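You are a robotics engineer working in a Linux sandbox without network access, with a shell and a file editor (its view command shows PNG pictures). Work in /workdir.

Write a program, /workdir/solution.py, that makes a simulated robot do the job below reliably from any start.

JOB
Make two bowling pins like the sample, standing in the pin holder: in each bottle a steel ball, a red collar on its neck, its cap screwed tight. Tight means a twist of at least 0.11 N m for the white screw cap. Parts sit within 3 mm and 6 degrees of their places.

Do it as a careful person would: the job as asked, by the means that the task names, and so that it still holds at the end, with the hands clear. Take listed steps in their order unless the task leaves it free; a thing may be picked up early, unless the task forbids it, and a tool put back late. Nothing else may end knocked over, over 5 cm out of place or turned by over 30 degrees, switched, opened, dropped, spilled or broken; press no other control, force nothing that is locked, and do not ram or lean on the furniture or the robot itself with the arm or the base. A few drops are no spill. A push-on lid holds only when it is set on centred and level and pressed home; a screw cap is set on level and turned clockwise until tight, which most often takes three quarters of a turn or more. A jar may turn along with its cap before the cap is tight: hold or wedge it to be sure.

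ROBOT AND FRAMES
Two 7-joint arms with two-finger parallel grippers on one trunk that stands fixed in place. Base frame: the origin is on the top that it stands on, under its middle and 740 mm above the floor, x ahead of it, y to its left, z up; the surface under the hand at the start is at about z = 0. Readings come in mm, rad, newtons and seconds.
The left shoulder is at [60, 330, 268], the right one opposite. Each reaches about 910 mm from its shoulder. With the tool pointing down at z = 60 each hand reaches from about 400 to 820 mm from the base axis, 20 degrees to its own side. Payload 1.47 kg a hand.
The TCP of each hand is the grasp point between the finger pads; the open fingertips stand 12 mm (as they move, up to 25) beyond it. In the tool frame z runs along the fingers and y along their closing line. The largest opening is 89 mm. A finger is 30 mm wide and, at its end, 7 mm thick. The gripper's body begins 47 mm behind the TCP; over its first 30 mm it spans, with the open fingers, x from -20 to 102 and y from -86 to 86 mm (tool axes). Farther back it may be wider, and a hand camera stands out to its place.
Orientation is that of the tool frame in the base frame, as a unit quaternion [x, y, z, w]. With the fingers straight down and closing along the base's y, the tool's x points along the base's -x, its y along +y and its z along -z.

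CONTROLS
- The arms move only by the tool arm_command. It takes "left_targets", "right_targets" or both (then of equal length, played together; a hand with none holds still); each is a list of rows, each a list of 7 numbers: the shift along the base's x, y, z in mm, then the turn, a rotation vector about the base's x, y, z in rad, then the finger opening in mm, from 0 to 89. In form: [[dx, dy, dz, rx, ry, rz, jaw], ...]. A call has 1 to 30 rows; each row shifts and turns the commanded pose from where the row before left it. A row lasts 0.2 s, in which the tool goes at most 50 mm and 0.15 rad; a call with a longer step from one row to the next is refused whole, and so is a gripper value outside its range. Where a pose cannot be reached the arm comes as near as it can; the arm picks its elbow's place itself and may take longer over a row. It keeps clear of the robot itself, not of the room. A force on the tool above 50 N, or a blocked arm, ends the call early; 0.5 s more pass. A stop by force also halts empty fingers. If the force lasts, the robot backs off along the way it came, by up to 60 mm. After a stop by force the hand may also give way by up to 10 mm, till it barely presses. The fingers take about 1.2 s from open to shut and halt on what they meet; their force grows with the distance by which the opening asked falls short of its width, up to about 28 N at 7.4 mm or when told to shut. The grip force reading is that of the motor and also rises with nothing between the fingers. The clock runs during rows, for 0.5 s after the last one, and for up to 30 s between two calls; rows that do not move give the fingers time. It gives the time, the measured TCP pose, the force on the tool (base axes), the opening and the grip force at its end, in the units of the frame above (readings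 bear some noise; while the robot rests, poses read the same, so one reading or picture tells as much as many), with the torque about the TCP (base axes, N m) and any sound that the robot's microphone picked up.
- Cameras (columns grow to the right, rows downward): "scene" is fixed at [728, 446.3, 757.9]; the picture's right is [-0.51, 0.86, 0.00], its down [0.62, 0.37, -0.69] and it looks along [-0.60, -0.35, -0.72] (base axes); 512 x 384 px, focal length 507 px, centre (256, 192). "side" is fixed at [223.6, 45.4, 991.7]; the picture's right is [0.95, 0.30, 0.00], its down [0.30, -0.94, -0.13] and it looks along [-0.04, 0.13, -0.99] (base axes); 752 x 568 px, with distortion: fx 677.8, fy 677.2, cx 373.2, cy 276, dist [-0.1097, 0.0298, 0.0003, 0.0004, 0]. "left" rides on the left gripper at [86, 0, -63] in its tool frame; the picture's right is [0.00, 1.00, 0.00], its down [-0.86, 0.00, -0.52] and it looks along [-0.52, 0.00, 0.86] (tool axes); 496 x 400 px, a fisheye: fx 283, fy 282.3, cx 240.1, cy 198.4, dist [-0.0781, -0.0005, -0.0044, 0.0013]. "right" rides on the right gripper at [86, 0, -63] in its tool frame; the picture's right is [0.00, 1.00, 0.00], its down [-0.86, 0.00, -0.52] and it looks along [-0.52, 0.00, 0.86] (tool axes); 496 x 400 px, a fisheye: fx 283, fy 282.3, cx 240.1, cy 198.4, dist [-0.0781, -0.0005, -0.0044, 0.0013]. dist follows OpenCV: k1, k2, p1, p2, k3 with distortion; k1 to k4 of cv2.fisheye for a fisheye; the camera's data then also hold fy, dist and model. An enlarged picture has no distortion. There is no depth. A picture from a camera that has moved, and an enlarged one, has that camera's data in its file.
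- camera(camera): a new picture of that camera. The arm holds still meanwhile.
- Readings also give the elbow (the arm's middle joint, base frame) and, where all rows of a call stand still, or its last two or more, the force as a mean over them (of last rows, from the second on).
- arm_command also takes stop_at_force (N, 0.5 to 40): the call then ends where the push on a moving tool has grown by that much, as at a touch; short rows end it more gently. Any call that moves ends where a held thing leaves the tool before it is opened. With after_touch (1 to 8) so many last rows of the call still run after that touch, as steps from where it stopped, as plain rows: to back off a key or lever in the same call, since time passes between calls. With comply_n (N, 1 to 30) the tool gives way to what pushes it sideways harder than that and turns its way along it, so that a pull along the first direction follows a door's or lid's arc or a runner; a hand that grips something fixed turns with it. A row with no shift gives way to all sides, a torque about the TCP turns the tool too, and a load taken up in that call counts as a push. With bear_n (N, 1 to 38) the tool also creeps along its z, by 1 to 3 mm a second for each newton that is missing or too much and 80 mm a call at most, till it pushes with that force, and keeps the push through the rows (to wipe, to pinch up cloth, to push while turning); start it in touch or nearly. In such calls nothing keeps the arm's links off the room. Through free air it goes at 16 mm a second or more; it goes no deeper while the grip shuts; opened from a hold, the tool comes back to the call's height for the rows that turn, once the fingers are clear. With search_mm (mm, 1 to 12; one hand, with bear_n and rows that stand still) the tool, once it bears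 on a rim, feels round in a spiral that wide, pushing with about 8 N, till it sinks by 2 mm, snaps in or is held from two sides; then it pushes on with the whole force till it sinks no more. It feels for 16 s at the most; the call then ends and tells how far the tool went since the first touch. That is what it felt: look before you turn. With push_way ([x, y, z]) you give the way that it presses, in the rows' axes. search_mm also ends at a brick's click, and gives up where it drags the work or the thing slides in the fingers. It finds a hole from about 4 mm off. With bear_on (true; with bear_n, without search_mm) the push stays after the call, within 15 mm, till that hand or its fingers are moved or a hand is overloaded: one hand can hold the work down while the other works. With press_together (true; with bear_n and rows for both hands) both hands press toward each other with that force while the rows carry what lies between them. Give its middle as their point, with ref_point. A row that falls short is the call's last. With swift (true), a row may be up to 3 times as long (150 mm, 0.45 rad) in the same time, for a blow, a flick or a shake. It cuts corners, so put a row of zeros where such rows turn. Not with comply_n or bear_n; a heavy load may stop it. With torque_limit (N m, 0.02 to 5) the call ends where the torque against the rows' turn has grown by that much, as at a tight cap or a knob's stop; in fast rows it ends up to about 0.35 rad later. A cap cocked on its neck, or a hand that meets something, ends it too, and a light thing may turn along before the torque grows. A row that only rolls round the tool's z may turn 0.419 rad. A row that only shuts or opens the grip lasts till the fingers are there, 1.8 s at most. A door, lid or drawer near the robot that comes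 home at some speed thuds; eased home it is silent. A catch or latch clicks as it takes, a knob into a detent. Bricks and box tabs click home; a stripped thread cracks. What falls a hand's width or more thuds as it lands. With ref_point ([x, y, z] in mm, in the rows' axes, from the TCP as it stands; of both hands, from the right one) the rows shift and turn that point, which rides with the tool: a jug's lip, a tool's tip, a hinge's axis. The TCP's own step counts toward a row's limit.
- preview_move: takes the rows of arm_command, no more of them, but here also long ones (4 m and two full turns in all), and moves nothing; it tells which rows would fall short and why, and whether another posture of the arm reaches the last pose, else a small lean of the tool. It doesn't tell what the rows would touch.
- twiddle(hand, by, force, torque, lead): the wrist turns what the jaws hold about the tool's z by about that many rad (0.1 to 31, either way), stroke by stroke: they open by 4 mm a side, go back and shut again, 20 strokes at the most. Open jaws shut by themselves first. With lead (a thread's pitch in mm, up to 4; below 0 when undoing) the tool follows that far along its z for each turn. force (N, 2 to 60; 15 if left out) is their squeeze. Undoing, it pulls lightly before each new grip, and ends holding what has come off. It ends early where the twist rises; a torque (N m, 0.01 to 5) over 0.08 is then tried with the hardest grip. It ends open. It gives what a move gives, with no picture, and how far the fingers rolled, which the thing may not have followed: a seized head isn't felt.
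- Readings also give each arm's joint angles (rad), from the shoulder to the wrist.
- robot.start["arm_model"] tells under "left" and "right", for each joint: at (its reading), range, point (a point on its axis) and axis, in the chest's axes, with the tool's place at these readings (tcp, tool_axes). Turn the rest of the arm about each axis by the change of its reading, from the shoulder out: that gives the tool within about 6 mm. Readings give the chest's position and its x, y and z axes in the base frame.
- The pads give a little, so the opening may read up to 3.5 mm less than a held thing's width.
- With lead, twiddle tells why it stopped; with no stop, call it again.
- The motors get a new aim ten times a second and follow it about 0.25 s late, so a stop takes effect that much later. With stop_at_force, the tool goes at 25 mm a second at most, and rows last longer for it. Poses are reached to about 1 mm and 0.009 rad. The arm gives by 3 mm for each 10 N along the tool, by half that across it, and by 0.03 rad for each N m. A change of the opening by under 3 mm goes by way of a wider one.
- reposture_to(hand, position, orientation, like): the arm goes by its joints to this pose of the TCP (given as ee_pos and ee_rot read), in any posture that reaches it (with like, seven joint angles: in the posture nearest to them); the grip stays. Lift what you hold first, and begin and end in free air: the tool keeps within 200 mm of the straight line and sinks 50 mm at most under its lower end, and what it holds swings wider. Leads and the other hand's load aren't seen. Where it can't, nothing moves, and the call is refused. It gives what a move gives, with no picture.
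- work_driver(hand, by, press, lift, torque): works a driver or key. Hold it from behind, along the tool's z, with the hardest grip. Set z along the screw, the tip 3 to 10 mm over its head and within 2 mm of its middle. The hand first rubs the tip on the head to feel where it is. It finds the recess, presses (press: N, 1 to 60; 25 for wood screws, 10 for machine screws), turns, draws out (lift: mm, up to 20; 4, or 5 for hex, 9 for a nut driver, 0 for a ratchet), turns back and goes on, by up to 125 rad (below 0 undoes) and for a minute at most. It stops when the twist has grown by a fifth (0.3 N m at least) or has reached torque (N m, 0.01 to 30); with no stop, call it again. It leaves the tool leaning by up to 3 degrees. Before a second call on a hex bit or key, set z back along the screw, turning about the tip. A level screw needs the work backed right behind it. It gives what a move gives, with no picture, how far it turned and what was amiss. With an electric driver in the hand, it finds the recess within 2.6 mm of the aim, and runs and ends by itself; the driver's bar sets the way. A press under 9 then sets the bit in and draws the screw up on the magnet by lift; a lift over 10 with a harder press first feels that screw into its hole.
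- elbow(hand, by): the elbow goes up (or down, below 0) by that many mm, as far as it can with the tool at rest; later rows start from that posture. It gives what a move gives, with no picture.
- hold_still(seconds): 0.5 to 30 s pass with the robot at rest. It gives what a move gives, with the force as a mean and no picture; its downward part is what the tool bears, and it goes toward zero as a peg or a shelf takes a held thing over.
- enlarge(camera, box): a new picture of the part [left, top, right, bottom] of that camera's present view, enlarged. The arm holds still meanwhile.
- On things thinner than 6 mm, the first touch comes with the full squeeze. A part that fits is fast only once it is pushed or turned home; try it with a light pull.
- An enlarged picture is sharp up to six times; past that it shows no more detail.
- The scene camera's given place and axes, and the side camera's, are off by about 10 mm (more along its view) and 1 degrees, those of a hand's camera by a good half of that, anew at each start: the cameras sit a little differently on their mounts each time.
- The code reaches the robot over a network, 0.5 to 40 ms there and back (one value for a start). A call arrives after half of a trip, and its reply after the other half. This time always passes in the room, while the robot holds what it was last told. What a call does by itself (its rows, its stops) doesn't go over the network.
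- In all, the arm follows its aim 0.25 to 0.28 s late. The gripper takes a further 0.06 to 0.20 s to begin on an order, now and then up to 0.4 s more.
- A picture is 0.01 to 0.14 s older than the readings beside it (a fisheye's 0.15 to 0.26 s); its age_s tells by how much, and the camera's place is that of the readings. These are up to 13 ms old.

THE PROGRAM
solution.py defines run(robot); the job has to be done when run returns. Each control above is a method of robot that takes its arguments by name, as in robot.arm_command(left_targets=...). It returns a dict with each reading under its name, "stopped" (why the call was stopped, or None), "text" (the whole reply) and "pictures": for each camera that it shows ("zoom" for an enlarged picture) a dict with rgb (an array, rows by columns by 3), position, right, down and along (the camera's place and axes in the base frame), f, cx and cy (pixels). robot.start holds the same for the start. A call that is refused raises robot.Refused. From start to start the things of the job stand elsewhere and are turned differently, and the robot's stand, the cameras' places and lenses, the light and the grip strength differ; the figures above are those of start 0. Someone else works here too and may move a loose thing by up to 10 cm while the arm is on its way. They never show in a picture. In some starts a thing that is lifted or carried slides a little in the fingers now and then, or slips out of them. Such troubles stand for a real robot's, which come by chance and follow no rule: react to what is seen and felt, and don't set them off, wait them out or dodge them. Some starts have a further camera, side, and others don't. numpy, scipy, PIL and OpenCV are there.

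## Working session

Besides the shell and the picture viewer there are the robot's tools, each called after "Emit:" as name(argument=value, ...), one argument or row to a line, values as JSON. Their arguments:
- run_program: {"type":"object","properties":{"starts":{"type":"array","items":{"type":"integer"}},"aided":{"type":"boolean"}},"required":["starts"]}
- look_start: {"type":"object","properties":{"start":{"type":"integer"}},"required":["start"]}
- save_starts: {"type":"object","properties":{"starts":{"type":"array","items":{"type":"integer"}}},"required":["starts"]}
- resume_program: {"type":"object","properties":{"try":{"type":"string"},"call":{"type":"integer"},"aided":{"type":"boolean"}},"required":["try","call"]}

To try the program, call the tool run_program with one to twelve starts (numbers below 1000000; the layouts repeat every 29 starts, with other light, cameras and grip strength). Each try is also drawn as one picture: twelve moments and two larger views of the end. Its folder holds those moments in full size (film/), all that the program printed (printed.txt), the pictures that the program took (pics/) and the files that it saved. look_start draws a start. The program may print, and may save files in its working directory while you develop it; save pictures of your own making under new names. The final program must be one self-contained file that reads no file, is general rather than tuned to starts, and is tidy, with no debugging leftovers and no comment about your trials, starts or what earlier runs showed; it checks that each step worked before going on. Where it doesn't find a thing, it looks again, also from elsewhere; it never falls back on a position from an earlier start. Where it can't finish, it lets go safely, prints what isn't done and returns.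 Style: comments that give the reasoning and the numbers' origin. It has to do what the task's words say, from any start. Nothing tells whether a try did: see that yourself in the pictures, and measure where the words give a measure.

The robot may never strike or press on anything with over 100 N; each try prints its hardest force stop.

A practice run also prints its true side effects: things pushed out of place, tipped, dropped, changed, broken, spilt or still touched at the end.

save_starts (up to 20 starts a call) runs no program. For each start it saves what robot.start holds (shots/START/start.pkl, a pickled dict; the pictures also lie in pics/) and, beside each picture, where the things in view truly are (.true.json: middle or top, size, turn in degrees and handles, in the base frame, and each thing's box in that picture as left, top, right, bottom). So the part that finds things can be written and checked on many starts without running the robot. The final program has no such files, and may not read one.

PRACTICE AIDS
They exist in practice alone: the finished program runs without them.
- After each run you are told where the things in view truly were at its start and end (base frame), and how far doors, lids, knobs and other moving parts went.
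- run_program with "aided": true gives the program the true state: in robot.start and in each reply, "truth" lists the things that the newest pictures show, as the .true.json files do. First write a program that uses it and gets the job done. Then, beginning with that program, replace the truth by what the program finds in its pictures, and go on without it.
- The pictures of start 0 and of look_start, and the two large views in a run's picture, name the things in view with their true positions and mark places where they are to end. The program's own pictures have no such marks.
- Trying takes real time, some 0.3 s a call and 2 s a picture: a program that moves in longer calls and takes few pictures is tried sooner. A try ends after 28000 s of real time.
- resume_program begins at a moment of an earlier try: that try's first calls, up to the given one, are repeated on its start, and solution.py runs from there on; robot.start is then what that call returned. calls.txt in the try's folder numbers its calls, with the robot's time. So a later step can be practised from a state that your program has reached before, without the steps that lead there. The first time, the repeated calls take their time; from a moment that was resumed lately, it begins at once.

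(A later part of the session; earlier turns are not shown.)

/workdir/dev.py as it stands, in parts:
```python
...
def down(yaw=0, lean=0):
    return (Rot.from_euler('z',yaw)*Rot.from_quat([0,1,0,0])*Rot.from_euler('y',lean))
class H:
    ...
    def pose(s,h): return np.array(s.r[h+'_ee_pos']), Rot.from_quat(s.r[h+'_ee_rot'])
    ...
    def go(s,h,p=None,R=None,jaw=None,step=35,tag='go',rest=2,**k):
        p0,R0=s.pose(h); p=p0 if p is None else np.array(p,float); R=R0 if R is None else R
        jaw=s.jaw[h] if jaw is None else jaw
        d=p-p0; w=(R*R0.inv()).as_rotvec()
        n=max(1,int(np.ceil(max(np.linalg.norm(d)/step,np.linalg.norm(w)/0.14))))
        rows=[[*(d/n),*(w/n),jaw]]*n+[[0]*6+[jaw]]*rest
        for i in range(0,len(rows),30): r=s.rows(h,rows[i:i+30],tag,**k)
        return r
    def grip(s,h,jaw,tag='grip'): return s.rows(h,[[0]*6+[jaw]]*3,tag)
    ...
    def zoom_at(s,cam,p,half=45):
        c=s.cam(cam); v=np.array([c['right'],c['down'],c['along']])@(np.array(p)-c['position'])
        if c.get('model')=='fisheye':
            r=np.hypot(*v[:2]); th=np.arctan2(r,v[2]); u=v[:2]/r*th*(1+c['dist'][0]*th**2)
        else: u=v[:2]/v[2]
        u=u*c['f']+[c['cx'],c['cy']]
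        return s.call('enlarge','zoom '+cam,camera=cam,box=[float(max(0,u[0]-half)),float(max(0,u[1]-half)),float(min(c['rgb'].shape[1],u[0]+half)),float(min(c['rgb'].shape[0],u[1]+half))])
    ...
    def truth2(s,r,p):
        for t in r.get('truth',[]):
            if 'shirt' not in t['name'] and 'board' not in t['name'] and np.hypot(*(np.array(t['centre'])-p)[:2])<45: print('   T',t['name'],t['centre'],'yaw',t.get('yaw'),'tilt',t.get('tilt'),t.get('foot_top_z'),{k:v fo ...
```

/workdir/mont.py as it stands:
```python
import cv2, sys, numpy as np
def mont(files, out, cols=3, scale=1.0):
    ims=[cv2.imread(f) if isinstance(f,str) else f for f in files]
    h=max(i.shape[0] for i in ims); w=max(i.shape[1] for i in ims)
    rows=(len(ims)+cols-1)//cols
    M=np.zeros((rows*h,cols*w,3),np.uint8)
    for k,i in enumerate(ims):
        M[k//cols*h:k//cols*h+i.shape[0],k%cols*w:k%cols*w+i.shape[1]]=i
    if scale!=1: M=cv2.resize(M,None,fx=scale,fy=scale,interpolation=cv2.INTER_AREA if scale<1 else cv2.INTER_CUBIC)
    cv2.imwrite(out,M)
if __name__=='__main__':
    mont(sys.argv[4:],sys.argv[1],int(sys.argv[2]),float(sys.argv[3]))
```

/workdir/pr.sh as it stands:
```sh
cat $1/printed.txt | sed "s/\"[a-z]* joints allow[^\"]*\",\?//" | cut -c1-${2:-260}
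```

```bash
cd /workdir; d=$(ls -d runs/* | tail -1); echo $d; bash pr.sh $d 210 | grep -v "^\[zoom" | sed 's/ right / /; s/stop=None \[\]//'; tail -3 $d/calls.txt; python3 mont.py v/a.png 5 0.75 $d/pics/*zoom.png
```

```text
runs/008_start25
[go] t=4.8 p=[399.3, -30.1, 200.3] q=[0.708, -0.706, 0.0, -0.003] F=[0.68, -1.47, 0.05] T=[0.04, -0.04, -0.01] w=60.0 g=0.0 
[go] t=5.6 p=[399.6, -32.1, 179.5] q=[-0.705, 0.709, 0.001, -0.002] F=[0.7, 0.2, -0.3] T=[-0.01, 0.05, 0.01] w=60.0 g=0.0 stop=None ['right hand out of reach, approached as far as the arm can: row 1 (row 
[  fix] t=6.3 p=[398.5, -32.3, 173.6] q=[-0.705, 0.709, 0.001, -0.003] F=[0.6, 0.2, 0.7] T=[0.01, 0.04, 0.01] w=60.0 g=0.0 stop=None ['right hand out of reach, approached as far as the arm can: row 1 (row
[  fix] t=7.1 p=[399.1, -33.6, 168.0] q=[-0.705, 0.71, 0.0, -0.002] F=[0.3, -0.5, 0.3] T=[-0.02, -0.03, 0.03] w=60.0 g=0.1 stop=None ['right hand out of reach, approached as far as the arm can: row 1 (row
[  fix] t=7.8 p=[399.1, -33.5, 163.7] q=[-0.702, 0.712, 0.002, -0.007] F=[-0.5, 0.5, -1.0] T=[-0.03, -0.03, 0.0] w=60.0 g=0.0 stop=None ['right hand out of reach, approached as far as the arm can: row 1 (
   T empty white bottle [399.0, -32.0, 56.0] yaw -49.0 tilt 0 [0.0, 112.0] {}
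[go] t=8.7 p=[398.3, -34.3, 158.4] q=[-0.702, 0.712, 0.001, -0.006] F=[0.5, -0.3, -0.5] T=[0.0, 0.0, -0.02] w=60.0 g=0.1 stop=None ['right hand out of reach, approached as far as the arm can: row 1 (row 1
[  fix] t=9.4 p=[398.6, -34.1, 153.0] q=[-0.702, 0.712, 0.002, -0.007] F=[0.7, -0.1, -0.7] T=[-0.02, -0.01, -0.02] w=60.0 g=0.0 stop=None ['right hand out of reach, approached as far as the arm can: row 1
[  fix] t=10.2 p=[398.6, -35.7, 148.1] q=[-0.698, 0.716, 0.001, -0.007] F=[0.2, 0.0, -0.1] T=[0.0, 0.02, 0.02] w=60.0 g=0.1 stop=None ['right hand out of reach, approached as far as the arm can: row 1 (ro
[  fix] t=10.9 p=[398.4, -35.5, 144.2] q=[-0.699, 0.715, 0.002, -0.007] F=[-0.1, 0.0, -0.5] T=[0.01, 0.0, 0.01] w=60.0 g=0.1 stop=None ['right hand out of reach, approached as far as the arm can: row 1 (r
[grip] t=13.1 p=[398.3, -35.5, 144.2] q=[-0.699, 0.715, 0.002, -0.009] F=[-0.13, 0.12, 0.05] T=[-0.03, 0.0, 0.01] w=0.2 g=22.3 
[go] t=15.2 p=[399.2, -31.6, 180.9] q=[-0.707, 0.708, 0.0, -0.001] F=[-0.18, -0.25, 0.18] T=[0.01, 0.02, 0.02] w=0.2 g=22.5 
[go] t=18.5 p=[217.5, 154.4, 180.5] q=[-0.707, 0.708, -0.002, 0.001] F=[-0.21, 0.25, -0.09] T=[-0.04, 0.05, 0.01] w=0.2 g=22.0 
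[go] t=20.1 p=[220.2, 149.3, 101.9] q=[-0.707, 0.708, 0.002, 0.001] F=[-0.16, 0.1, -0.16] T=[0.02, 0.0, 0.02] w=0.2 g=22.5 
[  fix] t=21.0 p=[220.1, 149.1, 104.0] q=[-0.706, 0.708, -0.003, -0.001] F=[1.1, -0.6, 0.9] T=[0.03, -0.01, 0.0] w=0.2 g=22.5 
[  fix] t=22.0 p=[219.6, 150.0, 105.1] q=[0.71, -0.705, -0.002, -0.001] F=[-1.0, 0.4, 0.3] T=[-0.02, -0.03, -0.01] w=0.2 g=22.6 
[  fix] t=22.9 p=[219.8, 150.0, 104.1] q=[-0.706, 0.708, 0.002, 0.001] F=[-0.2, 0.4, 0.1] T=[-0.01, 0.0, 0.01] w=0.2 g=22.9 
   T pin holder [220.0, 110.0, 15.0] yaw 90.0 tilt 0 [6.0, 24.0] {}
[go] t=25.4 p=[220.1, 151.4, 78.5] q=[-0.706, 0.708, -0.003, -0.001] F=[-0.4, -0.3, 0.9] T=[-0.04, -0.02, -0.03] w=0.2 g=22.8 
[grip] t=26.5 p=[220.1, 151.3, 78.7] q=[-0.706, 0.708, -0.003, -0.001] F=[-0.08, 0.26, 0.05] T=[-0.02, 0.02, 0.05] w=0.2 g=22.7 
[grip] t=28.4 p=[220.1, 151.3, 78.6] q=[-0.706, 0.708, -0.003, -0.001] F=[-0.19, -0.01, 0.04] T=[-0.01, 0.03, 0.03] w=55.2 g=0.0 
[go] t=30.0 p=[220.1, 149.7, 169.9] q=[0.709, -0.705, -0.001, 0.002] F=[-0.57, -0.03, 0.43] T=[-0.02, 0.01, 0.0] w=55.2 g=0.0 
   T pin holder [220.0, 110.0, 15.0] yaw 90.0 tilt 0 [6.0, 24.0] {}
[go] t=32.2 p=[397.2, 75.8, 167.6] q=[-0.706, 0.708, 0.001, 0.002] F=[0.54, 0.0, -0.08] T=[0.01, -0.01, 0.0] w=35.3 g=0.1 
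[go] t=33.8 p=[393.8, 76.8, 72.1] q=[0.708, -0.707, 0.001, 0.0] F=[0.4, 0.25, -0.58] T=[-0.04, 0.01, 0.02] w=35.3 g=0.1 
[  fix] t=34.7 p=[394.9, 76.2, 70.3] q=[0.708, -0.707, 0.001, 0.0] F=[0.7, 0.1, 0.1] T=[0.0, -0.02, -0.03] w=35.3 g=0.1 
[  fix] t=35.7 p=[395.0, 76.1, 70.2] q=[0.708, -0.707, 0.001, 0.0] F=[-0.7, 0.6, 0.4] T=[-0.01, 0.0, 0.02] w=35.3 g=0.0 
   T steel ball [395.0, 76.0, 8.0] yaw -104.0 tilt 0 [0.0, 16.0] {}
[go] t=37.3 p=[396.7, 75.4, 28.1] q=[-0.705, 0.709, 0.003, -0.001] F=[-0.11, -0.08, 0.09] T=[-0.01, -0.04, 0.04] w=35.3 g=0.0 
[  fix] t=38.3 p=[394.6, 76.4, 26.8] q=[0.708, -0.706, 0.002, 0.002] F=[0.4, 0.1, 0.5] T=[-0.02, -0.01, 0.0] w=35.3 g=0.2 
[  fix] t=39.2 p=[394.6, 76.4, 26.9] q=[0.708, -0.706, 0.001, 0.001] F=[0.0, -0.2, 0.2] T=[-0.03, 0.0, 0.0] w=35.3 g=0.0 
[  fix] t=40.2 p=[395.0, 75.8, 27.3] q=[-0.705, 0.709, 0.0, 0.001] F=[0.0, 0.4, -0.1] T=[-0.03, 0.0, 0.0] w=35.3 g=0.1 
[grip] t=41.9 p=[395.0, 75.8, 27.2] q=[-0.705, 0.709, 0.0, 0.001] F=[0.03, 0.0, 0.09] T=[-0.02, 0.02, 0.03] w=16.0 g=28.1 
[go] t=43.7 p=[395.2, 73.2, 158.0] q=[0.708, -0.706, -0.002, -0.001] F=[-0.31, -0.39, 0.22] T=[-0.01, 0.0, -0.01] w=16.0 g=27.9 
[go] t=45.8 p=[220.7, 150.8, 163.8] q=[0.708, -0.706, -0.002, -0.001] F=[-0.65, 0.03, -0.31] T=[-0.01, 0.02, 0.0] w=16.0 g=27.7 
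[  fix] t=46.8 p=[220.6, 150.6, 159.4] q=[-0.705, 0.709, -0.002, 0.001] F=[-0.5, 0.0, -0.4] T=[0.02, -0.01, -0.02] w=16.0 g=28.1 
[  fix] t=47.7 p=[219.1, 151.2, 159.6] q=[0.708, -0.706, 0.002, -0.001] F=[0.2, 0.2, -0.4] T=[-0.02, 0.0, -0.03] w=16.0 g=27.8 
[  fix] t=48.7 p=[220.2, 149.4, 160.2] q=[0.708, -0.706, 0.001, 0.004] F=[0.1, 0.6, 0.0] T=[-0.05, 0.0, 0.01] w=16.0 g=27.7 
   T steel ball [220.0, 150.0, 141.0] yaw -104.0 tilt 1 [133.0, 149.0] {}
   T pin holder [220.0, 110.0, 15.0] yaw 90.0 tilt 0 [6.0, 24.0] {}
[go] t=49.9 p=[219.3, 151.2, 147.9] q=[-0.705, 0.709, 0.002, 0.001] F=[-0.26, 0.18, -0.34] T=[0.0, -0.01, -0.02] w=16.0 g=27.8 
[  fix] t=50.8 p=[220.6, 150.3, 150.2] q=[0.708, -0.706, -0.002, -0.001] F=[-0.1, 0.2, 0.7] T=[-0.02, 0.0, 0.0] w=16.0 g=28.1 
[  fix] t=51.8 p=[219.7, 149.8, 149.0] q=[0.708, -0.706, 0.002, -0.001] F=[0.0, -0.3, -0.8] T=[0.01, 0.0, -0.01] w=16.0 g=28.0 
[  fix] t=52.8 p=[220.3, 149.1, 147.9] q=[-0.705, 0.709, -0.001, -0.004] F=[0.2, 0.9, 0.3] T=[0.01, 0.02, 0.02] w=16.0 g=27.9 
[grip] t=54.3 p=[220.1, 149.1, 147.9] q=[-0.705, 0.709, 0.001, -0.004] F=[0.1, 0.09, -0.03] T=[-0.02, -0.01, 0.01] w=27.9 g=0.1 stop=None [ 'heard: thud']
[go] t=55.4 p=[220.5, 150.6, 169.6] q=[0.708, -0.706, 0.0, -0.001] F=[-0.15, -0.28, 0.36] T=[0.01, 0.0, -0.02] w=27.9 g=0.1 
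   T steel ball [217.0, 150.0, 20.0] yaw -92.0 tilt 84 [10.0, 30.0] {}
   T pin holder [220.0, 110.0, 15.0] yaw 90.0 tilt 0 [6.0, 24.0] {}
[go] t=58.0 p=[220.3, 236.3, 188.2] q=[0.708, -0.706, 0.0, -0.001] F=[0.42, 0.32, -0.23] T=[0.01, 0.0, 0.01] w=27.9 g=0.1 
   T steel ball [217.0, 150.0, 20.0] yaw -92.0 tilt 84 [10.0, 30.0] {}
   T pin holder [220.0, 110.0, 15.0] yaw 90.0 tilt 0 [6.0, 24.0] {}
[go] t=60.2 p=[342.1, 95.7, 182.7] q=[-0.707, 0.708, 0.0, 0.001] F=[0.21, -0.56, 0.1] T=[-0.03, 0.02, 0.01] w=55.1 g=0.1 
[go] t=62.0 p=[345.1, 101.1, 69.6] q=[-0.707, 0.708, 0.0, 0.001] F=[-0.28, 0.35, -0.43] T=[-0.01, 0.01, -0.03] w=55.1 g=0.1 
[  fix] t=62.9 p=[343.8, 99.2, 70.3] q=[0.707, -0.707, 0.0, -0.001] F=[-0.2, 1.4, 0.1] T=[-0.01, -0.03, -0.01] w=55.1 g=0.1 
[  fix] t=63.9 p=[344.1, 99.3, 70.2] q=[-0.706, 0.708, 0.001, -0.003] F=[-0.4, -0.4, -0.3] T=[-0.02, -0.01, 0.04] w=55.1 g=0.1 
[  fix] t=64.8 p=[343.6, 99.4, 69.3] q=[-0.707, 0.707, 0.0, 0.001] F=[0.5, 0.5, 0.6] T=[-0.01, -0.01, 0.04] w=55.1 g=0.1 
[go] t=66.2 p=[344.8, 100.0, 32.5] q=[-0.706, 0.708, 0.0, 0.001] F=[0.19, 0.29, -0.31] T=[0.0, 0.02, 0.0] w=55.1 g=0.0 
[  fix] t=67.2 p=[344.6, 97.1, 32.6] q=[0.71, -0.704, 0.0, -0.001] F=[-0.2, 0.1, -0.6] T=[-0.03, -0.03, 0.01] w=55.1 g=0.1 
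[  fix] t=68.1 p=[343.7, 99.2, 31.5] q=[-0.707, 0.707, 0.001, -0.004] F=[0.8, 0.5, -0.3] T=[0.01, 0.0, -0.01] w=55.1 g=0.1 
[  fix] t=69.1 p=[342.8, 99.9, 31.3] q=[-0.707, 0.707, -0.001, 0.001] F=[-0.7, -0.3, -0.5] T=[0.0, -0.02, -0.02] w=55.1 g=0.1 
[grip] t=71.0 p=[342.9, 99.9, 31.3] q=[-0.707, 0.707, -0.001, 0.001] F=[-0.03, 0.14, 0.15] T=[0.0, 0.03, -0.04] w=0.0 g=22.7 
[go] t=72.8 p=[344.4, 98.8, 160.5] q=[-0.707, 0.707, 0.0, 0.001] F=[-0.27, -0.38, 0.75] T=[0.01, 0.02, 0.0] w=0.0 g=22.9 
[go] t=74.5 p=[218.7, 149.6, 160.2] q=[-0.707, 0.707, -0.001, 0.001] F=[-0.29, 0.5, -0.06] T=[-0.04, 0.0, 0.02] w=0.0 g=22.2 
[  fix] t=75.5 p=[220.2, 149.2, 160.2] q=[-0.707, 0.707, -0.001, 0.001] F=[-0.2, 0.1, -0.2] T=[0.02, -0.01, -0.01] w=0.0 g=22.7 
[  fix] t=76.4 p=[221.0, 150.7, 160.1] q=[0.707, -0.707, -0.001, 0.004] F=[-0.2, -0.5, 0.0] T=[0.04, 0.01, -0.01] w=0.0 g=23.0 
[  fix] t=77.4 p=[219.1, 150.2, 160.0] q=[0.707, -0.707, 0.001, -0.001] F=[-0.2, 0.6, -0.2] T=[0.03, -0.01, 0.01] w=0.0 g=22.7 
   T steel ball [217.0, 150.0, 20.0] yaw -92.0 tilt 84 [10.0, 30.0] {}
   T pin holder [220.0, 110.0, 15.0] yaw 90.0 tilt 0 [6.0, 24.0] {}
[go] t=78.6 p=[220.6, 150.2, 151.8] q=[0.707, -0.707, 0.0, -0.001] F=[-0.34, 0.22, 0.08] T=[0.0, -0.01, 0.02] w=0.0 g=22.7 
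[  fix] t=79.6 p=[219.8, 149.5, 150.7] q=[-0.707, 0.708, 0.0, 0.001] F=[-0.7, 0.2, -0.2] T=[0.0, 0.04, -0.02] w=0.0 g=22.6 
[  fix] t=80.5 p=[220.5, 149.9, 150.4] q=[0.707, -0.707, 0.0, 0.0] F=[-0.1, -0.3, 0.1] T=[-0.02, 0.01, 0.0] w=0.0 g=22.9 
[  fix] t=81.5 p=[219.1, 150.5, 150.4] q=[0.707, -0.707, 0.0, -0.001] F=[0.2, 0.0, -0.6] T=[-0.01, 0.02, -0.03] w=0.0 g=21.9 
[go] t=84.4 p=[221.2, 150.5, 115.7] q=[0.707, -0.707, -0.001, 0.004] F=[0.5, 0.5, 0.1] T=[-0.02, 0.02, 0.0] w=0.0 g=23.0 
[grip] t=85.5 p=[221.2, 150.6, 116.0] q=[-0.707, 0.708, 0.001, -0.004] F=[-0.05, -0.08, 0.1] T=[-0.02, 0.01, -0.01] w=0.0 g=22.5 
   T steel ball [217.0, 150.0, 20.0] yaw -92.0 tilt 84 [10.0, 30.0] {}
   T pin holder [220.0, 110.0, 15.0] yaw 90.0 tilt 0 [6.0, 24.0] {}
[grip] t=87.6 p=[221.2, 150.6, 115.9] q=[0.707, -0.707, -0.001, 0.004] F=[-0.01, -0.23, 0.0] T=[0.03, 0.03, 0.0] w=50.0 g=0.1 
[go] t=88.9 p=[221.7, 149.3, 166.9] q=[-0.706, 0.708, 0.001, 0.001] F=[0.14, -0.52, 0.41] T=[-0.02, -0.01, 0.0] w=50.0 g=0.1 
   T steel ball [217.0, 150.0, 20.0] yaw -92.0 tilt 84 [10.0, 30.0] {}
   T pin holder [220.0, 110.0, 15.0] yaw 90.0 tilt 0 [6.0, 24.0] {}
[go] t=90.8 p=[255.5, 277.6, 169.9] q=[-0.707, 0.707, -0.001, 0.001] F=[0.4, 0.84, 0.17] T=[0.02, 0.04, -0.04] w=50.0 g=0.1 
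[go] t=92.3 p=[255.1, 279.2, 80.5] q=[-0.707, 0.707, -0.001, 0.001] F=[-0.13, 0.05, -0.12] T=[0.01, 0.01, -0.01] w=50.0 g=0.0 
[  fix] t=93.2 p=[255.4, 278.4, 81.7] q=[-0.707, 0.707, 0.001, -0.003] F=[-0.5, 0.8, -0.9] T=[-0.02, 0.0, -0.01] w=50.0 g=0.1 
[  fix] t=94.2 p=[256.1, 277.0, 80.0] q=[-0.707, 0.707, -0.001, 0.001] F=[0.2, 0.4, -0.3] T=[0.02, 0.01, 0.0] w=50.0 g=0.0 
[  fix] t=95.2 p=[255.4, 278.1, 80.0] q=[-0.707, 0.707, -0.001, 0.001] F=[0.6, -0.3, 0.6] T=[0.0, 0.0, -0.01] w=50.0 g=0.0 
   T white screw cap [256.0, 278.0, 16.0] yaw -14.0 tilt 0 [6.0, 25.0] {}
[go] t=96.8 p=[257.9, 277.8, 35.0] q=[0.707, -0.707, -0.003, 0.0] F=[0.07, -0.13, -0.33] T=[-0.01, -0.01, -0.02] w=50.0 g=0.1 
[  fix] t=97.7 p=[255.5, 277.8, 36.6] q=[0.708, -0.707, 0.002, 0.001] F=[0.9, 0.2, 1.4] T=[0.01, 0.03, 0.01] w=50.0 g=0.1 
[  fix] t=98.7 p=[255.6, 277.9, 33.9] q=[-0.707, 0.707, -0.001, -0.001] F=[-0.6, -0.8, 0.8] T=[-0.01, 0.01, -0.02] w=50.0 g=0.2 
[  fix] t=99.6 p=[256.3, 278.2, 34.8] q=[0.708, -0.707, -0.002, 0.0] F=[1.2, -0.8, 0.9] T=[-0.01, -0.01, -0.03] w=50.0 g=0.0 
[grip] t=101.4 p=[256.4, 278.2, 34.8] q=[0.708, -0.707, -0.002, 0.0] F=[-0.16, 0.22, 0.13] T=[0.01, -0.03, 0.03] w=30.3 g=27.6 
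[go] t=103.1 p=[257.0, 278.8, 169.7] q=[-0.707, 0.707, 0.0, 0.001] F=[-0.04, -0.67, 0.37] T=[0.02, 0.0, -0.01] w=30.3 g=28.1 
[go] t=104.9 p=[218.3, 152.1, 164.1] q=[-0.707, 0.707, 0.0, 0.001] F=[0.02, -0.2, 0.03] T=[0.02, 0.02, 0.01] w=30.3 g=28.0 
[  fix] t=105.8 p=[219.9, 149.3, 165.0] q=[0.708, -0.707, 0.0, -0.001] F=[-0.4, 0.4, -0.1] T=[-0.01, 0.0, 0.03] w=30.3 g=27.5 
[  fix] t=106.8 p=[219.7, 150.3, 164.0] q=[-0.707, 0.707, 0.0, 0.001] F=[0.1, 0.4, 0.4] T=[-0.01, 0.0, 0.01] w=30.3 g=28.3 
[  fix] t=107.7 p=[220.2, 149.2, 166.2] q=[-0.705, 0.71, 0.001, -0.004] F=[-0.4, -0.5, -0.3] T=[-0.02, -0.01, 0.02] w=30.3 g=27.9 
   T steel ball [217.0, 150.0, 20.0] yaw -92.0 tilt 84 [10.0, 30.0] {}
   T white screw cap [220.0, 149.0, 147.0] yaw -14.0 tilt 0 [137.0, 156.0] {}
   T pin holder [220.0, 110.0, 15.0] yaw 90.0 tilt 0 [6.0, 24.0] {}
[go] t=108.9 p=[220.4, 149.2, 153.9] q=[0.708, -0.706, 0.0, 0.0] F=[-0.04, 0.19, -0.24] T=[0.04, 0.01, 0.03] w=30.3 g=27.9 
[  fix] t=109.9 p=[219.9, 149.9, 153.5] q=[0.707, -0.707, -0.001, -0.001] F=[-0.5, -0.4, -0.2] T=[0.0, 0.0, 0.02] w=30.3 g=27.9 
[  fix] t=110.8 p=[219.9, 149.8, 153.5] q=[0.708, -0.706, -0.001, -0.001] F=[-0.8, 0.4, -0.5] T=[0.01, 0.0, 0.03] w=30.3 g=27.6 
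[  fix] t=111.8 p=[219.8, 150.0, 152.6] q=[-0.707, 0.707, -0.004, -0.001] F=[0.2, 0.1, 0.9] T=[0.03, 0.0, -0.05] w=30.3 g=27.9 
[go] t=115.1 p=[219.8, 149.6, 124.4] q=[0.707, -0.707, 0.001, -0.001] F=[0.0, 0.0, 0.0] T=[0.02, -0.03, 0.01] w=30.3 g=28.2 
[grip] t=116.3 p=[219.9, 149.6, 124.5] q=[0.707, -0.707, 0.001, -0.001] F=[0.09, -0.13, -0.21] T=[-0.02, 0.03, -0.03] w=30.3 g=28.1 
   T steel ball [217.0, 150.0, 20.0] yaw -92.0 tilt 84 [10.0, 30.0] {}
   T white screw cap [220.0, 150.0, 105.0] yaw -14.0 tilt 0 [95.0, 115.0] {}
   T pin holder [220.0, 110.0, 15.0] yaw 90.0 tilt 0 [6.0, 24.0] {}
112 116.3 s camera
113 116.3 s enlarge
114 116.4 s enlarge
```

View /workdir/v/a.png

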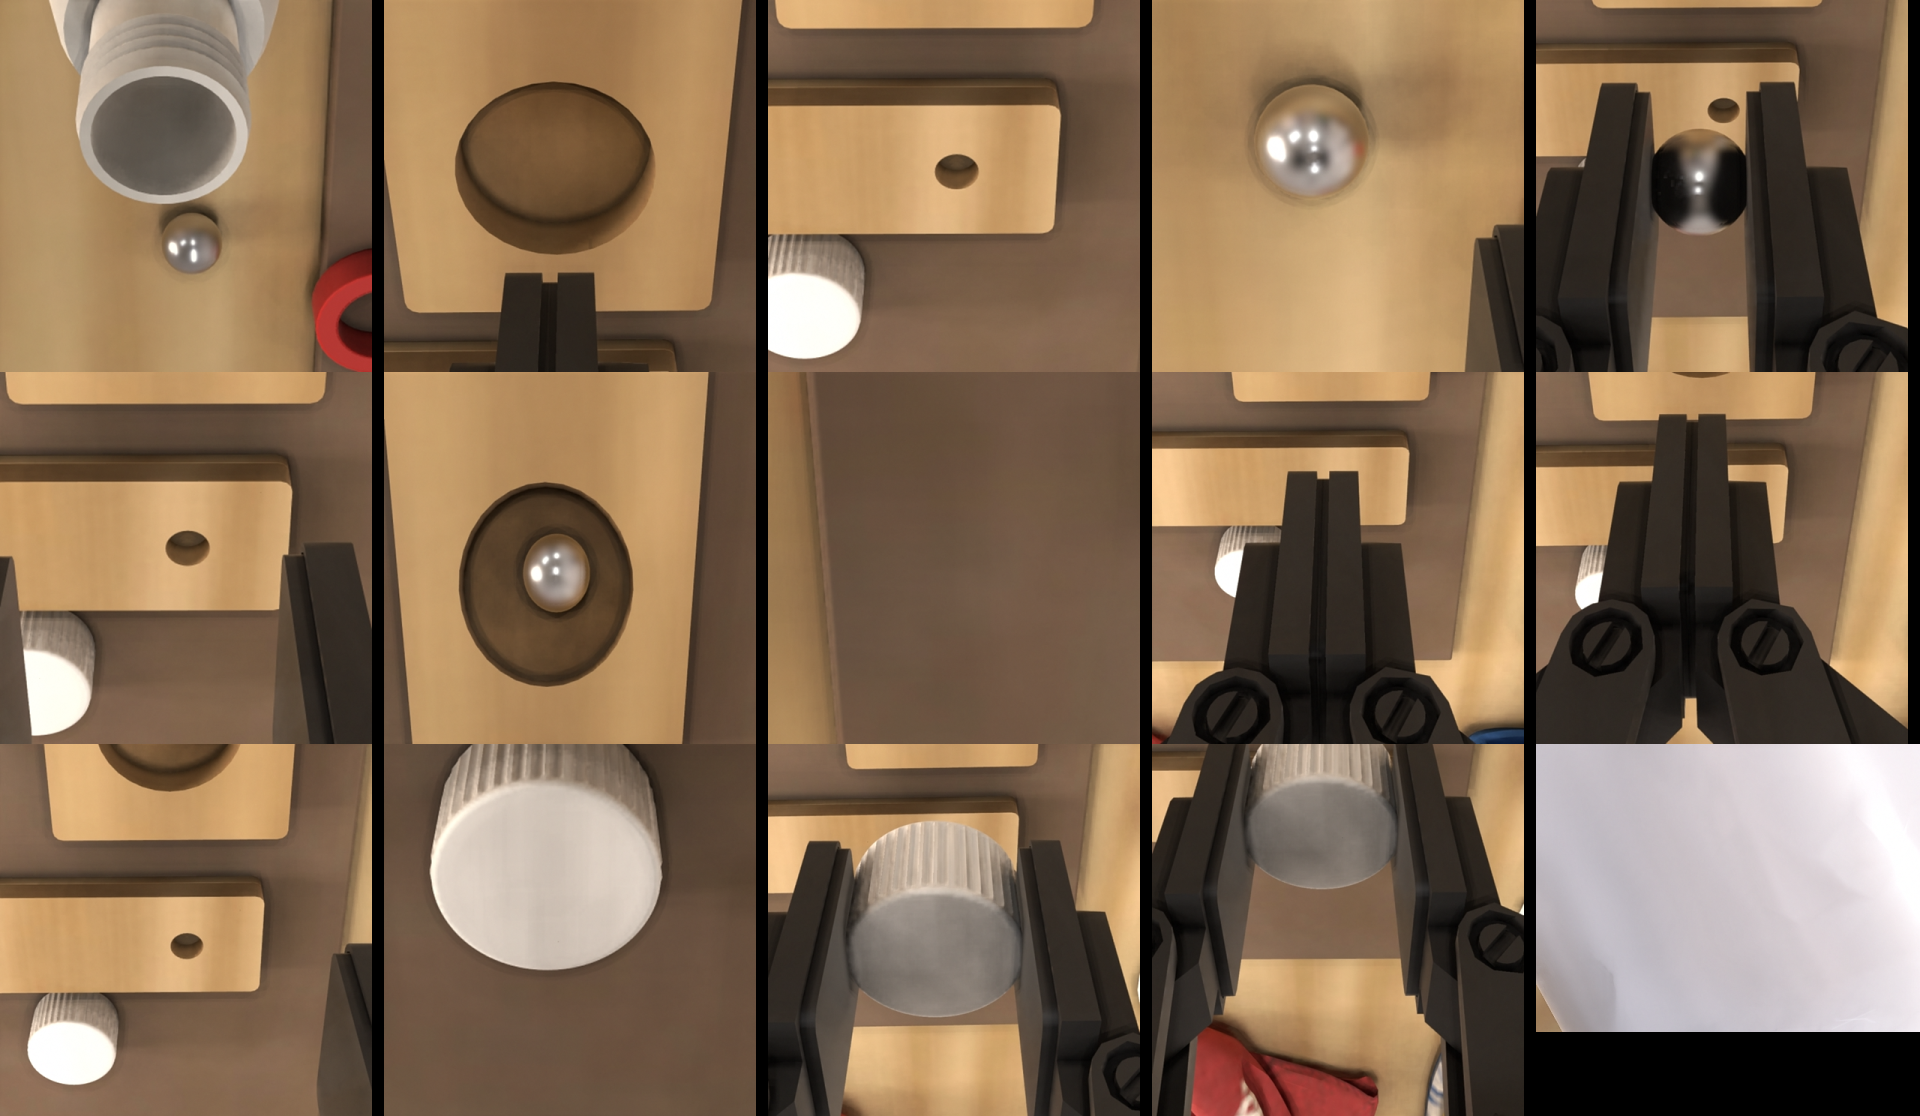

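```bash
cd /workdir; cat > solution.py <<'E'
import sys; sys.path.insert(0,'/workdir')
from dev import *
def run(robot):
    s=H(robot); R='right'; D=down(0.5)
    s.go(R,[270,150,220],D,jaw=30)
    c=s.pose(R)[0].copy(); q0=np.array(s.r['right_joint angles'])
    def step(d,n=1,rest=1,**k):
        nonlocal c,q0
        r=robot.arm_command(right_targets=[[*(np.array(d)/n),0,0,0,30]]*n+[[0,0,0,0,0,0,30]]*rest,**k); s.r=r
        c+=d; q=np.array(r['right_joint angles'])
        print(d,n,'err',np.round(np.array(r['right_ee_pos'])-c,1),'dq',np.round((q-q0)*1000).astype(int),np.round((s.pose(R)[1]*D.inv()).as_rotvec()*1000).astype(int)); q0=q
    for d in [(0,0,0),(0,0,-10),(0,0,-5),(0,0,-5),(0,0,-2),(0,0,0),(.5,0,0),(.5,0,0),(.5,0,0),(.5,0,0),(-.5,0,0),(-.5,0,0),(-.5,0,0),(-.5,0,0),(0,.5,0),(0,.5,0),(0,.5,0),(0,-.5,0),(0,-.5,0),(0,-.5,0),
       (0,0,-5),(.5,0,-3),(.5,0,-3),(-.5,0,-3),(-.5,0,-3),(0,.5,-3),(0,-.5,-3),(0,0,-3),(0,0,-3)]: step(d)
    for k in range(3):
        step((0,0,30),2); step((0,0,-20),10); step((0,0,-10),10)
    step((0,0,30),2); step((0,0,-20),10,0,stop_at_force=5); step((0,0,-10),10,0,stop_at_force=5)
E
```

```text
(no output)
```

Emit:
run_program(
  starts=[25],
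)

```text
start 25: the program ran to its end; ended at 56 s after 42 calls; force stops 0; side effects: none; picture: runs/009_start25/film.png
truly, at the start (base frame, mm): empty white bottle middle [399.0, -32.0, 56.0], turned -49.0 degrees; steel ball middle [377.0, 277.0, 8.0], turned -126.0 degrees; red collar middle [113.0, 230.0, 5.0], turned 71.0 degrees; empty white bottle middle [136.0, -44.0, 56.0], turned 14.0 degrees; steel ball middle [395.0, 76.0, 8.0], turned -104.0 degrees; red collar middle [344.0, 99.0, 11.0], turned -97.0 degrees; white screw cap middle [256.0, 278.0, 16.0], turned -14.0 degrees; white screw cap middle [149.0, 85.0, 13.0], turned 60.0 degrees; red t-shirt middle [298.0, 530.0, 22.0]; pin work board middle [260.0, 110.0, 73.0], turned 90.0 degrees; pin holder middle [220.0, 110.0, 15.0], turned 90.0 degrees
truly, at the end (base frame, mm): empty white bottle middle [399.0, -32.0, 56.0], turned -49.0 degrees; steel ball middle [377.0, 277.0, 8.0], turned -126.0 degrees; red collar middle [113.0, 230.0, 5.0], turned 71.0 degrees; empty white bottle middle [136.0, -44.0, 56.0], turned 14.0 degrees; steel ball middle [395.0, 76.0, 8.0], turned -104.0 degrees; red collar middle [344.0, 99.0, 11.0], turned -97.0 degrees; white screw cap middle [256.0, 278.0, 16.0], turned -14.0 degrees; white screw cap middle [149.0, 85.0, 13.0], turned 60.0 degrees; pin holder middle [220.0, 110.0, 15.0], turned 90.0 degrees; pin work board middle [260.0, 110.0, 73.0], turned 90.0 degrees; red t-shirt middle [298.0, 530.0, 22.0]; folded t-shirt middle [39.0, 500.0, 31.0], turned 91.0 degrees
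0) 1 err [-0.9 -2.5 -0.3] dq [-1 -2  0  4  0  0 -1] [2 0 1]
(0.5, 0, 0) 1 err [ 0.3 -2.8 -0.2] dq [-2  0 -2 -2  0  0 -4] [2 0 1]
(0.5, 0, 0) 1 err [-0.1 -1.2 -0.3] dq [ 0  5  0 -7 -1  2  2] [2 0 1]
(0.5, 0, 0) 1 err [-0.5 -1.2 -0.2] dq [0 0 0 0 0 0 0] [2 0 1]
(-0.5, 0, 0) 1 err [ 0.  -1.2 -0.2] dq [0 0 0 0 0 0 0] [2 0 1]
(-0.5, 0, 0) 1 err [ 0.5 -1.2 -0.2] dq [0 0 0 0 0 0 0] [2 0 1]
(-0.5, 0, 0) 1 err [-0.9 -0.8 -0.3] dq [ 2 -1  2  2  0 -2  3] [2 0 1]
(-0.5, 0, 0) 1 err [-1.2 -1.6 -0.4] dq [ 0 -2  2  3  0  0  0] [2 0 1]
(0, 0.5, 0) 1 err [-1.6 -1.1  0.5] dq [ 1  2  0 -3  0  4  2] [2 0 1]
(0, 0.5, 0) 1 err [-2.2 -0.6  0.2] dq [ 2  1  0 -2 -2  0  3] [2 0 1]
(0, 0.5, 0) 1 err [-2.  -1.2 -0.6] dq [ 0  2  0  2  0 -4  0] [2 0 1]
(0, -0.5, 0) 1 err [-1.2 -0.3  0. ] dq [-2  0  0 -5  0  4 -1] [2 0 1]
(0, -0.5, 0) 1 err [-0.9 -0.8 -0.1] dq [ 0 -2  0  3  0 -2 -2] [2 0 1]
(0, -0.5, 0) 1 err [-1.2 -0.7  0. ] dq [-1 -1  0  2  2  0  0] [2 0 1]
(0, 0, -5) 1 err [-1.6 -2.1 -0.9] dq [  0   1   0  16  -2 -16   0] [2 0 1]
(0.5, 0, -3) 1 err [-1.1 -1.3  0.3] dq [-2  6  0  0 -2 -5  0] [2 0 1]
(0.5, 0, -3) 1 err [-1.4 -1.2 -0.2] dq [ 0  5  0  3 -2 -9  2] [2 0 1]
(-0.5, 0, -3) 1 err [-0.6 -1.   0.7] dq [ 0  2  0  4 -1 -5  1] [2 0 1]
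(-0.5, 0, -3) 1 err [ 0.1 -1.   0.1] dq [ 2  5  0  3 -4 -8  2] [2 0 1]
(0, 0.5, -3) 1 err [-0.3  0.2 -0.1] dq [ 1  9  0  0 -3 -7  4] [2 0 1]
(0, -0.5, -3) 1 err [-1.  -0.6 -1.1] dq [ -1   0   0  12   0 -13   0] [2 0 1]
(0, 0, -3) 1 err [-1.1 -0.9 -0.1] dq [ 0  1  0  2 -2 -5  1] [2 0 1]
(0, 0, -3) 1 err [-1.  -0.7 -0.1] dq [ 0  4  0  5 -2 -7  0] [2 0 1]
(0, 0, 30) 2 err [ 0.  -1.4 -0.2] dq [ -9 -35   7 -45  16  77 -12] [2 0 1]
(0, 0, -20) 10 err [-0.4 -1.3  0.5] dq [  0  23   2  30 -11 -51   9] [2 0 1]
(0, 0, -10) 10 err [-0.9 -1.   0.9] dq [  2  10   0  15  -6 -24   5] [2 0 1]
(0, 0, 30) 2 err [-0.6 -1.6  0.6] dq [ -9 -35   7 -45  17  77 -12] [2 0 1]
(0, 0, -20) 10 err [-0.1 -1.2  0.1] dq [  0  26   0  30 -14 -53   9] [2 0 1]
(0, 0, -10) 10 err [-1.4 -0.3 -0.1] dq [  2  13   0  15  -7 -26   7] [2 0 1]
(0, 0, 30) 2 err [-0.8  0.8 -0.7] dq [ -7 -28   8 -52  14  77  -9] [2 0 1]
(0, 0, -20) 10 err [-2.7 -1.2  0.7] dq [  0  12   2  40  -7 -51   7] [2 0 1]
(0, 0, -10) 10 err [-0.8 -0.2 -0.2] dq [ -2  17  -2  11 -10 -26   3] [2 0 1]
(0, 0, 30) 2 err [-1.2  0.6 -0.6] dq [ -5 -31   9 -49  15  77  -8] [2 0 1]
(0, 0, -20) 10 err [-0.9 -0.7 -0.6] dq [ -2  21  -2  35 -10 -51   5] [2 0 1]
(0, 0, -10) 10 err [-1.  -1.9 -0.1] dq [ -2   7   0  19  -5 -26   3] [2 0 1]
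```

```bash
cd /workdir; d=$(ls -d runs/* | tail -1); bash pr.sh $d 130 | head -22
```

```text
[go] t=2.6 right p=[270.7, 150.3, 219.7] q=[-0.248, 0.969, 0.001, 0.0] F=[-0.25, 0.36, -0.29] T=[0.04, -0.04, -0.01] w=30.0 g=0.0 
(0, 0, 0) 1 err [ 0.1 -0.1  0.1] dq [-2  0  0  0  0  0  0] [2 0 1]
(0, 0, -10) 1 err [-0.6 -1.2 -0.3] dq [  0   5   2  25  -1 -30   4] [2 0 1]
(0, 0, -5) 1 err [-1.  -1.9 -0.4] dq [  0   4   0  10  -2 -12   2] [2 0 1]
(0, 0, -5) 1 err [-0.8 -1.4 -0.3] dq [  0   5   0   9  -4 -14   1] [2 0 1]
(0, 0, -2) 1 err [-0.8 -1.5 -0.3] dq [ 0  2  0  3  0 -6  0] [2 0 1]
(0, 0, 0) 1 err [-0.8 -1.5 -0.2] dq [0 0 0 0 0 0 0] [2 0 1]
(0.5, 0, 0) 1 err [-0.9 -2.5 -0.3] dq [-1 -2  0  4  0  0 -1] [2 0 1]
(0.5, 0, 0) 1 err [ 0.3 -2.8 -0.2] dq [-2  0 -2 -2  0  0 -4] [2 0 1]
(0.5, 0, 0) 1 err [-0.1 -1.2 -0.3] dq [ 0  5  0 -7 -1  2  2] [2 0 1]
(0.5, 0, 0) 1 err [-0.5 -1.2 -0.2] dq [0 0 0 0 0 0 0] [2 0 1]
(-0.5, 0, 0) 1 err [ 0.  -1.2 -0.2] dq [0 0 0 0 0 0 0] [2 0 1]
(-0.5, 0, 0) 1 err [ 0.5 -1.2 -0.2] dq [0 0 0 0 0 0 0] [2 0 1]
(-0.5, 0, 0) 1 err [-0.9 -0.8 -0.3] dq [ 2 -1  2  2  0 -2  3] [2 0 1]
(-0.5, 0, 0) 1 err [-1.2 -1.6 -0.4] dq [ 0 -2  2  3  0  0  0] [2 0 1]
(0, 0.5, 0) 1 err [-1.6 -1.1  0.5] dq [ 1  2  0 -3  0  4  2] [2 0 1]
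(0, 0.5, 0) 1 err [-2.2 -0.6  0.2] dq [ 2  1  0 -2 -2  0  3] [2 0 1]
(0, 0.5, 0) 1 err [-2.  -1.2 -0.6] dq [ 0  2  0  2  0 -4  0] [2 0 1]
(0, -0.5, 0) 1 err [-1.2 -0.3  0. ] dq [-2  0  0 -5  0  4 -1] [2 0 1]
(0, -0.5, 0) 1 err [-0.9 -0.8 -0.1] dq [ 0 -2  0  3  0 -2 -2] [2 0 1]
(0, -0.5, 0) 1 err [-1.2 -0.7  0. ] dq [-1 -1  0  2  2  0  0] [2 0 1]
(0, 0, -5) 1 err [-1.6 -2.1 -0.9] dq [  0   1   0  16  -2 -16   0] [2 0 1]
```

```bash
cd /workdir; cat >> dev.py <<'E'
class H2(H):
    """tracks the commanded pose; quiet"""
    def __init__(s,robot):
        super().__init__(robot); s.cmd={h:s.pose(h) for h in('left','right')}; s.quiet=True
    def call(s,name,tag='',h=None,**k):
        r=getattr(s.robot,name)(**k)
        if 't' in r: s.r=r
        h=h or k.get('hand')
        extra=[l for l in r['text'].split('\n') if not l.startswith(('left_','right_','chest','t:','stops so','hardest')) and 'joints allow' not in l]
        if h and 't' in r and (extra or tag.startswith('!')):
            print(f"[{tag}] t={r['t']} p={r[h+'_ee_pos']} F={r.get(h+'_mean force',r[h+'_force'])} T={r[h+'_ft_torque']} w={r[h+'_gripper_width']} q7={r[h+'_joint angles'][6]}",[e[:230] for e in extra])
        return r
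    def rows(s,h,rows,tag='',**k):
        r=super().rows(h,rows,tag,**k)
        p,R=s.cmd[h]
        for w in rows: p=p+w[:3]; R=Rot.from_rotvec(w[3:6])*R
        s.cmd[h]=(p,R)
        if r['stopped'] or 'reach' in r['text'] or 'bear_n' in k or 'comply_n' in k: s.cmd[h]=s.pose(h)
        return r
    def go(s,h,p=None,R=None,jaw=None,step=35,tag='go',rest=1,**k):
        p0,R0=s.cmd[h]; p=p0 if p is None else np.array(p,float)
        jaw=s.jaw[h] if jaw is None else jaw
        d=p-p0; w=np.zeros(3) if R is None else (R*R0.inv()).as_rotvec()
        n=max(1,int(np.ceil(max(np.linalg.norm(d)/step,np.linalg.norm(w)/0.14))))
        rows=[[*(d/n),*(w/n),jaw]]*n+[[0]*6+[jaw]]*rest
        for i in range(0,len(rows),30): r=s.rows(h,rows[i:i+30],tag,**k)
        return r
    def where(s,name,p):
        r=s.robot.camera(camera='side')
        c=[np.array(t['centre']) for t in r['truth'] if name in t['name']]
        return min(c,key=lambda a:np.linalg.norm(a[:2]-p))
    def near(s,p,cam='side'):
        s.truth2(s.robot.camera(camera=cam),np.array([*p,0]))
E
cat > solution.py <<'E'
import sys; sys.path.insert(0,'/workdir')
from dev import *
def run(robot):
    s=H2(robot); R='right'; L='left'; D=down(0.3); X,Y=220,150; Z=[0,0,0,0,0,0]
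    def pick(name,p,z,jaw,zc):
        s.go(R,[*p,180],D,jaw=jaw); s.go(R,[*p,z+45]); c=s.where(name,p)
        if np.linalg.norm(c[:2]-p)>2: print('moved',c); z+=c[2]-zc; s.go(R,[*p,180]); p=c[:2]; s.go(R,[*p,180])
        s.go(R,[*p,z],step=20,tag='!at '+name); s.grip(R,0,'!grip'); s.go(R,[*p,180]); s.go(R,[X,Y,180]); s.near([X,Y],R)
    pick('bottle',[399,-32],75,60,56)
    s.go(R,[X,Y,103],tag='!over')
    s.rows(R,[Z+[0]]*5,'!bear',bear_n=6,search_mm=4); s.grip(R,55); s.go(R,[X,Y,170]); s.near([X,Y],R)
    s.zoom_at(R,[X,Y,124])
    pick('ball',[395,76],27.5,35,8)
    s.go(R,[X,Y,152],tag='!over'); s.grip(R,28); s.go(R,[X,Y,170]); s.near([X,Y],R)
    s.go(R,[X+83,Y+26,190]); s.zoom_at(R,[X,Y,120],40)
    pick('collar',[344,99],32,55,11)
    s.zoom_at(R,[X,Y,160],70); s.go(R,[X,Y,153],tag='!over'); s.zoom_at(R,[X,Y,130],70)
    s.rows(R,[Z+[0]]*12,'!bear',bear_n=3); s.near([X,Y],R); s.zoom_at(R,[X,Y,110],70)
    s.grip(R,50); s.go(R,[X,Y,170]); s.near([X,Y],R); s.zoom_at(R,[X,Y,110],60)
    D=down(1.3)
    pick('cap',[256,278],35,50,16)
    s.go(R,[X,Y,156],tag='!over'); s.zoom_at(R,[X,Y,130],70)
    s.rows(R,[Z+[0]]*8,'!bear',bear_n=4); s.near([X,Y],R); s.zoom_at(R,[X,Y,120],70)
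E
```

```text
(no output)
```

Emit:
run_program(
  starts=[25],
  aided=true,
)

```text
start 25: the program ran to its end; ended at 69 s after 69 calls; force stops 0; side effects: pin lid1 is still touched; picture: runs/010_start25/film.png
truly, at the start (base frame, mm): empty white bottle middle [399.0, -32.0, 56.0], turned -49.0 degrees; steel ball middle [377.0, 277.0, 8.0], turned -126.0 degrees; red collar middle [113.0, 230.0, 5.0], turned 71.0 degrees; empty white bottle middle [136.0, -44.0, 56.0], turned 14.0 degrees; steel ball middle [395.0, 76.0, 8.0], turned -104.0 degrees; red collar middle [344.0, 99.0, 11.0], turned -97.0 degrees; white screw cap middle [256.0, 278.0, 16.0], turned -14.0 degrees; white screw cap middle [149.0, 85.0, 13.0], turned 60.0 degrees; red t-shirt middle [298.0, 530.0, 22.0]; pin work board middle [260.0, 110.0, 73.0], turned 90.0 degrees; pin holder middle [220.0, 110.0, 15.0], turned 90.0 degrees
truly, at the end (base frame, mm): empty white bottle middle [220.0, 151.0, 68.0], turned -61.0 degrees; steel ball middle [377.0, 277.0, 8.0], turned -126.0 degrees; red collar middle [113.0, 230.0, 5.0], turned 71.0 degrees; empty white bottle middle [136.0, -44.0, 56.0], turned 14.0 degrees; steel ball middle [220.0, 150.0, 24.0], turned -164.0 degrees; red collar middle [222.0, 155.0, 122.0], turned -79.0 degrees; white screw cap middle [220.0, 152.0, 143.0], turned -12.0 degrees; white screw cap middle [149.0, 85.0, 13.0], turned 60.0 degrees; pin holder middle [220.0, 106.0, 15.0], turned 90.0 degrees; pin work board middle [260.0, 110.0, 73.0], turned 90.0 degrees; red t-shirt middle [298.0, 530.0, 22.0]; folded t-shirt middle [39.0, 500.0, 31.0], turned 91.0 degrees; folded t-shirt middle [39.0, 508.0, 10.0], turned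 89.0 degrees
0.6, -0.6] T=[-0.04, 0.02, 0.01] w=16.0 q7=-2.107 []
[grip] t=32.8 p=[218.6, 149.9, 153.1] F=[0.17, 0.09, -0.1] T=[0.01, 0.02, 0.0] w=28.6 q7=-2.107 ['heard: thud']
   T empty white bottle [220.0, 149.0, 68.0] yaw -61.0 tilt 0 [12.0, 124.0] {}
   T steel ball [220.0, 149.0, 24.0] yaw -164.0 tilt 170 [14.0, 33.0] {}
[!at collar] t=39.4 p=[343.3, 99.8, 31.3] F=[0.6, 0.5, -0.4] T=[0.03, -0.01, 0.0] w=55.1 q7=-2.33 []
[!grip] t=41.1 p=[343.3, 99.8, 31.4] F=[-0.09, -0.01, -0.13] T=[0.0, -0.02, 0.01] w=35.8 q7=-2.33 []
   T empty white bottle [220.0, 149.0, 68.0] yaw -61.0 tilt 0 [12.0, 124.0] {}
   T steel ball [220.0, 149.0, 24.0] yaw -164.0 tilt 170 [14.0, 33.0] {}
   T red collar [222.0, 152.0, 160.0] yaw -97.0 tilt 0 [155.0, 165.0] {}
[!over] t=45.5 p=[222.5, 152.3, 152.6] F=[-0.3, 0.9, -0.3] T=[-0.02, 0.02, 0.02] w=35.8 q7=-2.112 []
[!bear] t=48.5 p=[222.9, 152.2, 149.1] F=[0.12, -0.15, 2.2] T=[-0.01, 0.0, 0.02] w=35.8 q7=-2.11 []
   T empty white bottle [220.0, 149.0, 68.0] yaw -61.0 tilt 0 [12.0, 124.0] {}
   T steel ball [220.0, 149.0, 23.0] yaw -164.0 tilt 170 [14.0, 33.0] {}
   T red collar [223.0, 152.0, 129.0] yaw -97.0 tilt 0 [124.0, 134.0] {}
   T empty white bottle [220.0, 149.0, 68.0] yaw -61.0 tilt 0 [12.0, 124.0] {}
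   T steel ball [220.0, 149.0, 24.0] yaw -164.0 tilt 170 [14.0, 33.0] {}
   T red collar [223.0, 152.0, 123.0] yaw -82.0 tilt 37 [104.0, 142.0] {}
moved [328. 298.  16.]
[!at cap] t=60.1 p=[328.2, 297.0, 31.9] F=[0.2, 0.3, -1.4] T=[-0.02, -0.03, -0.01] w=49.9 q7=-3.0 []
[!grip] t=61.8 p=[327.7, 297.8, 31.9] F=[-0.16, 0.17, 0.44] T=[0.0, -0.01, -0.03] w=30.7 q7=-3.0 []
   T empty white bottle [220.0, 149.0, 68.0] yaw -61.0 tilt 0 [12.0, 124.0] {}
   T steel ball [220.0, 149.0, 24.0] yaw -164.0 tilt 170 [14.0, 33.0] {}
   T red collar [223.0, 152.0, 123.0] yaw -82.0 tilt 37 [104.0, 142.0] {}
   T white screw cap [220.0, 150.0, 162.0] yaw -13.0 tilt 0 [152.0, 171.0] {}
[!over] t=66.5 p=[219.9, 150.5, 158.8] F=[-0.1, -1.2, 8.5] T=[-0.06, -0.05, 0.01] w=30.7 q7=-2.965 []
[!bear] t=68.8 p=[218.7, 149.6, 159.0] F=[0.08, -0.99, 4.58] T=[-0.05, 0.01, 0.0] w=30.7 q7=-2.967 []
   T empty white bottle [220.0, 151.0, 68.0] yaw -61.0 tilt 1 [12.0, 125.0] {}
   T steel ball [220.0, 150.0, 24.0] yaw -164.0 tilt 169 [14.0, 33.0] {}
   T red collar [222.0, 154.0, 122.0] yaw -79.0 tilt 35 [103.0, 140.0] {}
   T white screw cap [219.0, 152.0, 143.0] yaw -12.0 tilt 1 [133.0, 153.0] {}
   T pin holder [220.0, 106.0, 15.0] yaw 90.0 tilt 0 [6.0, 24.0] {}
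```

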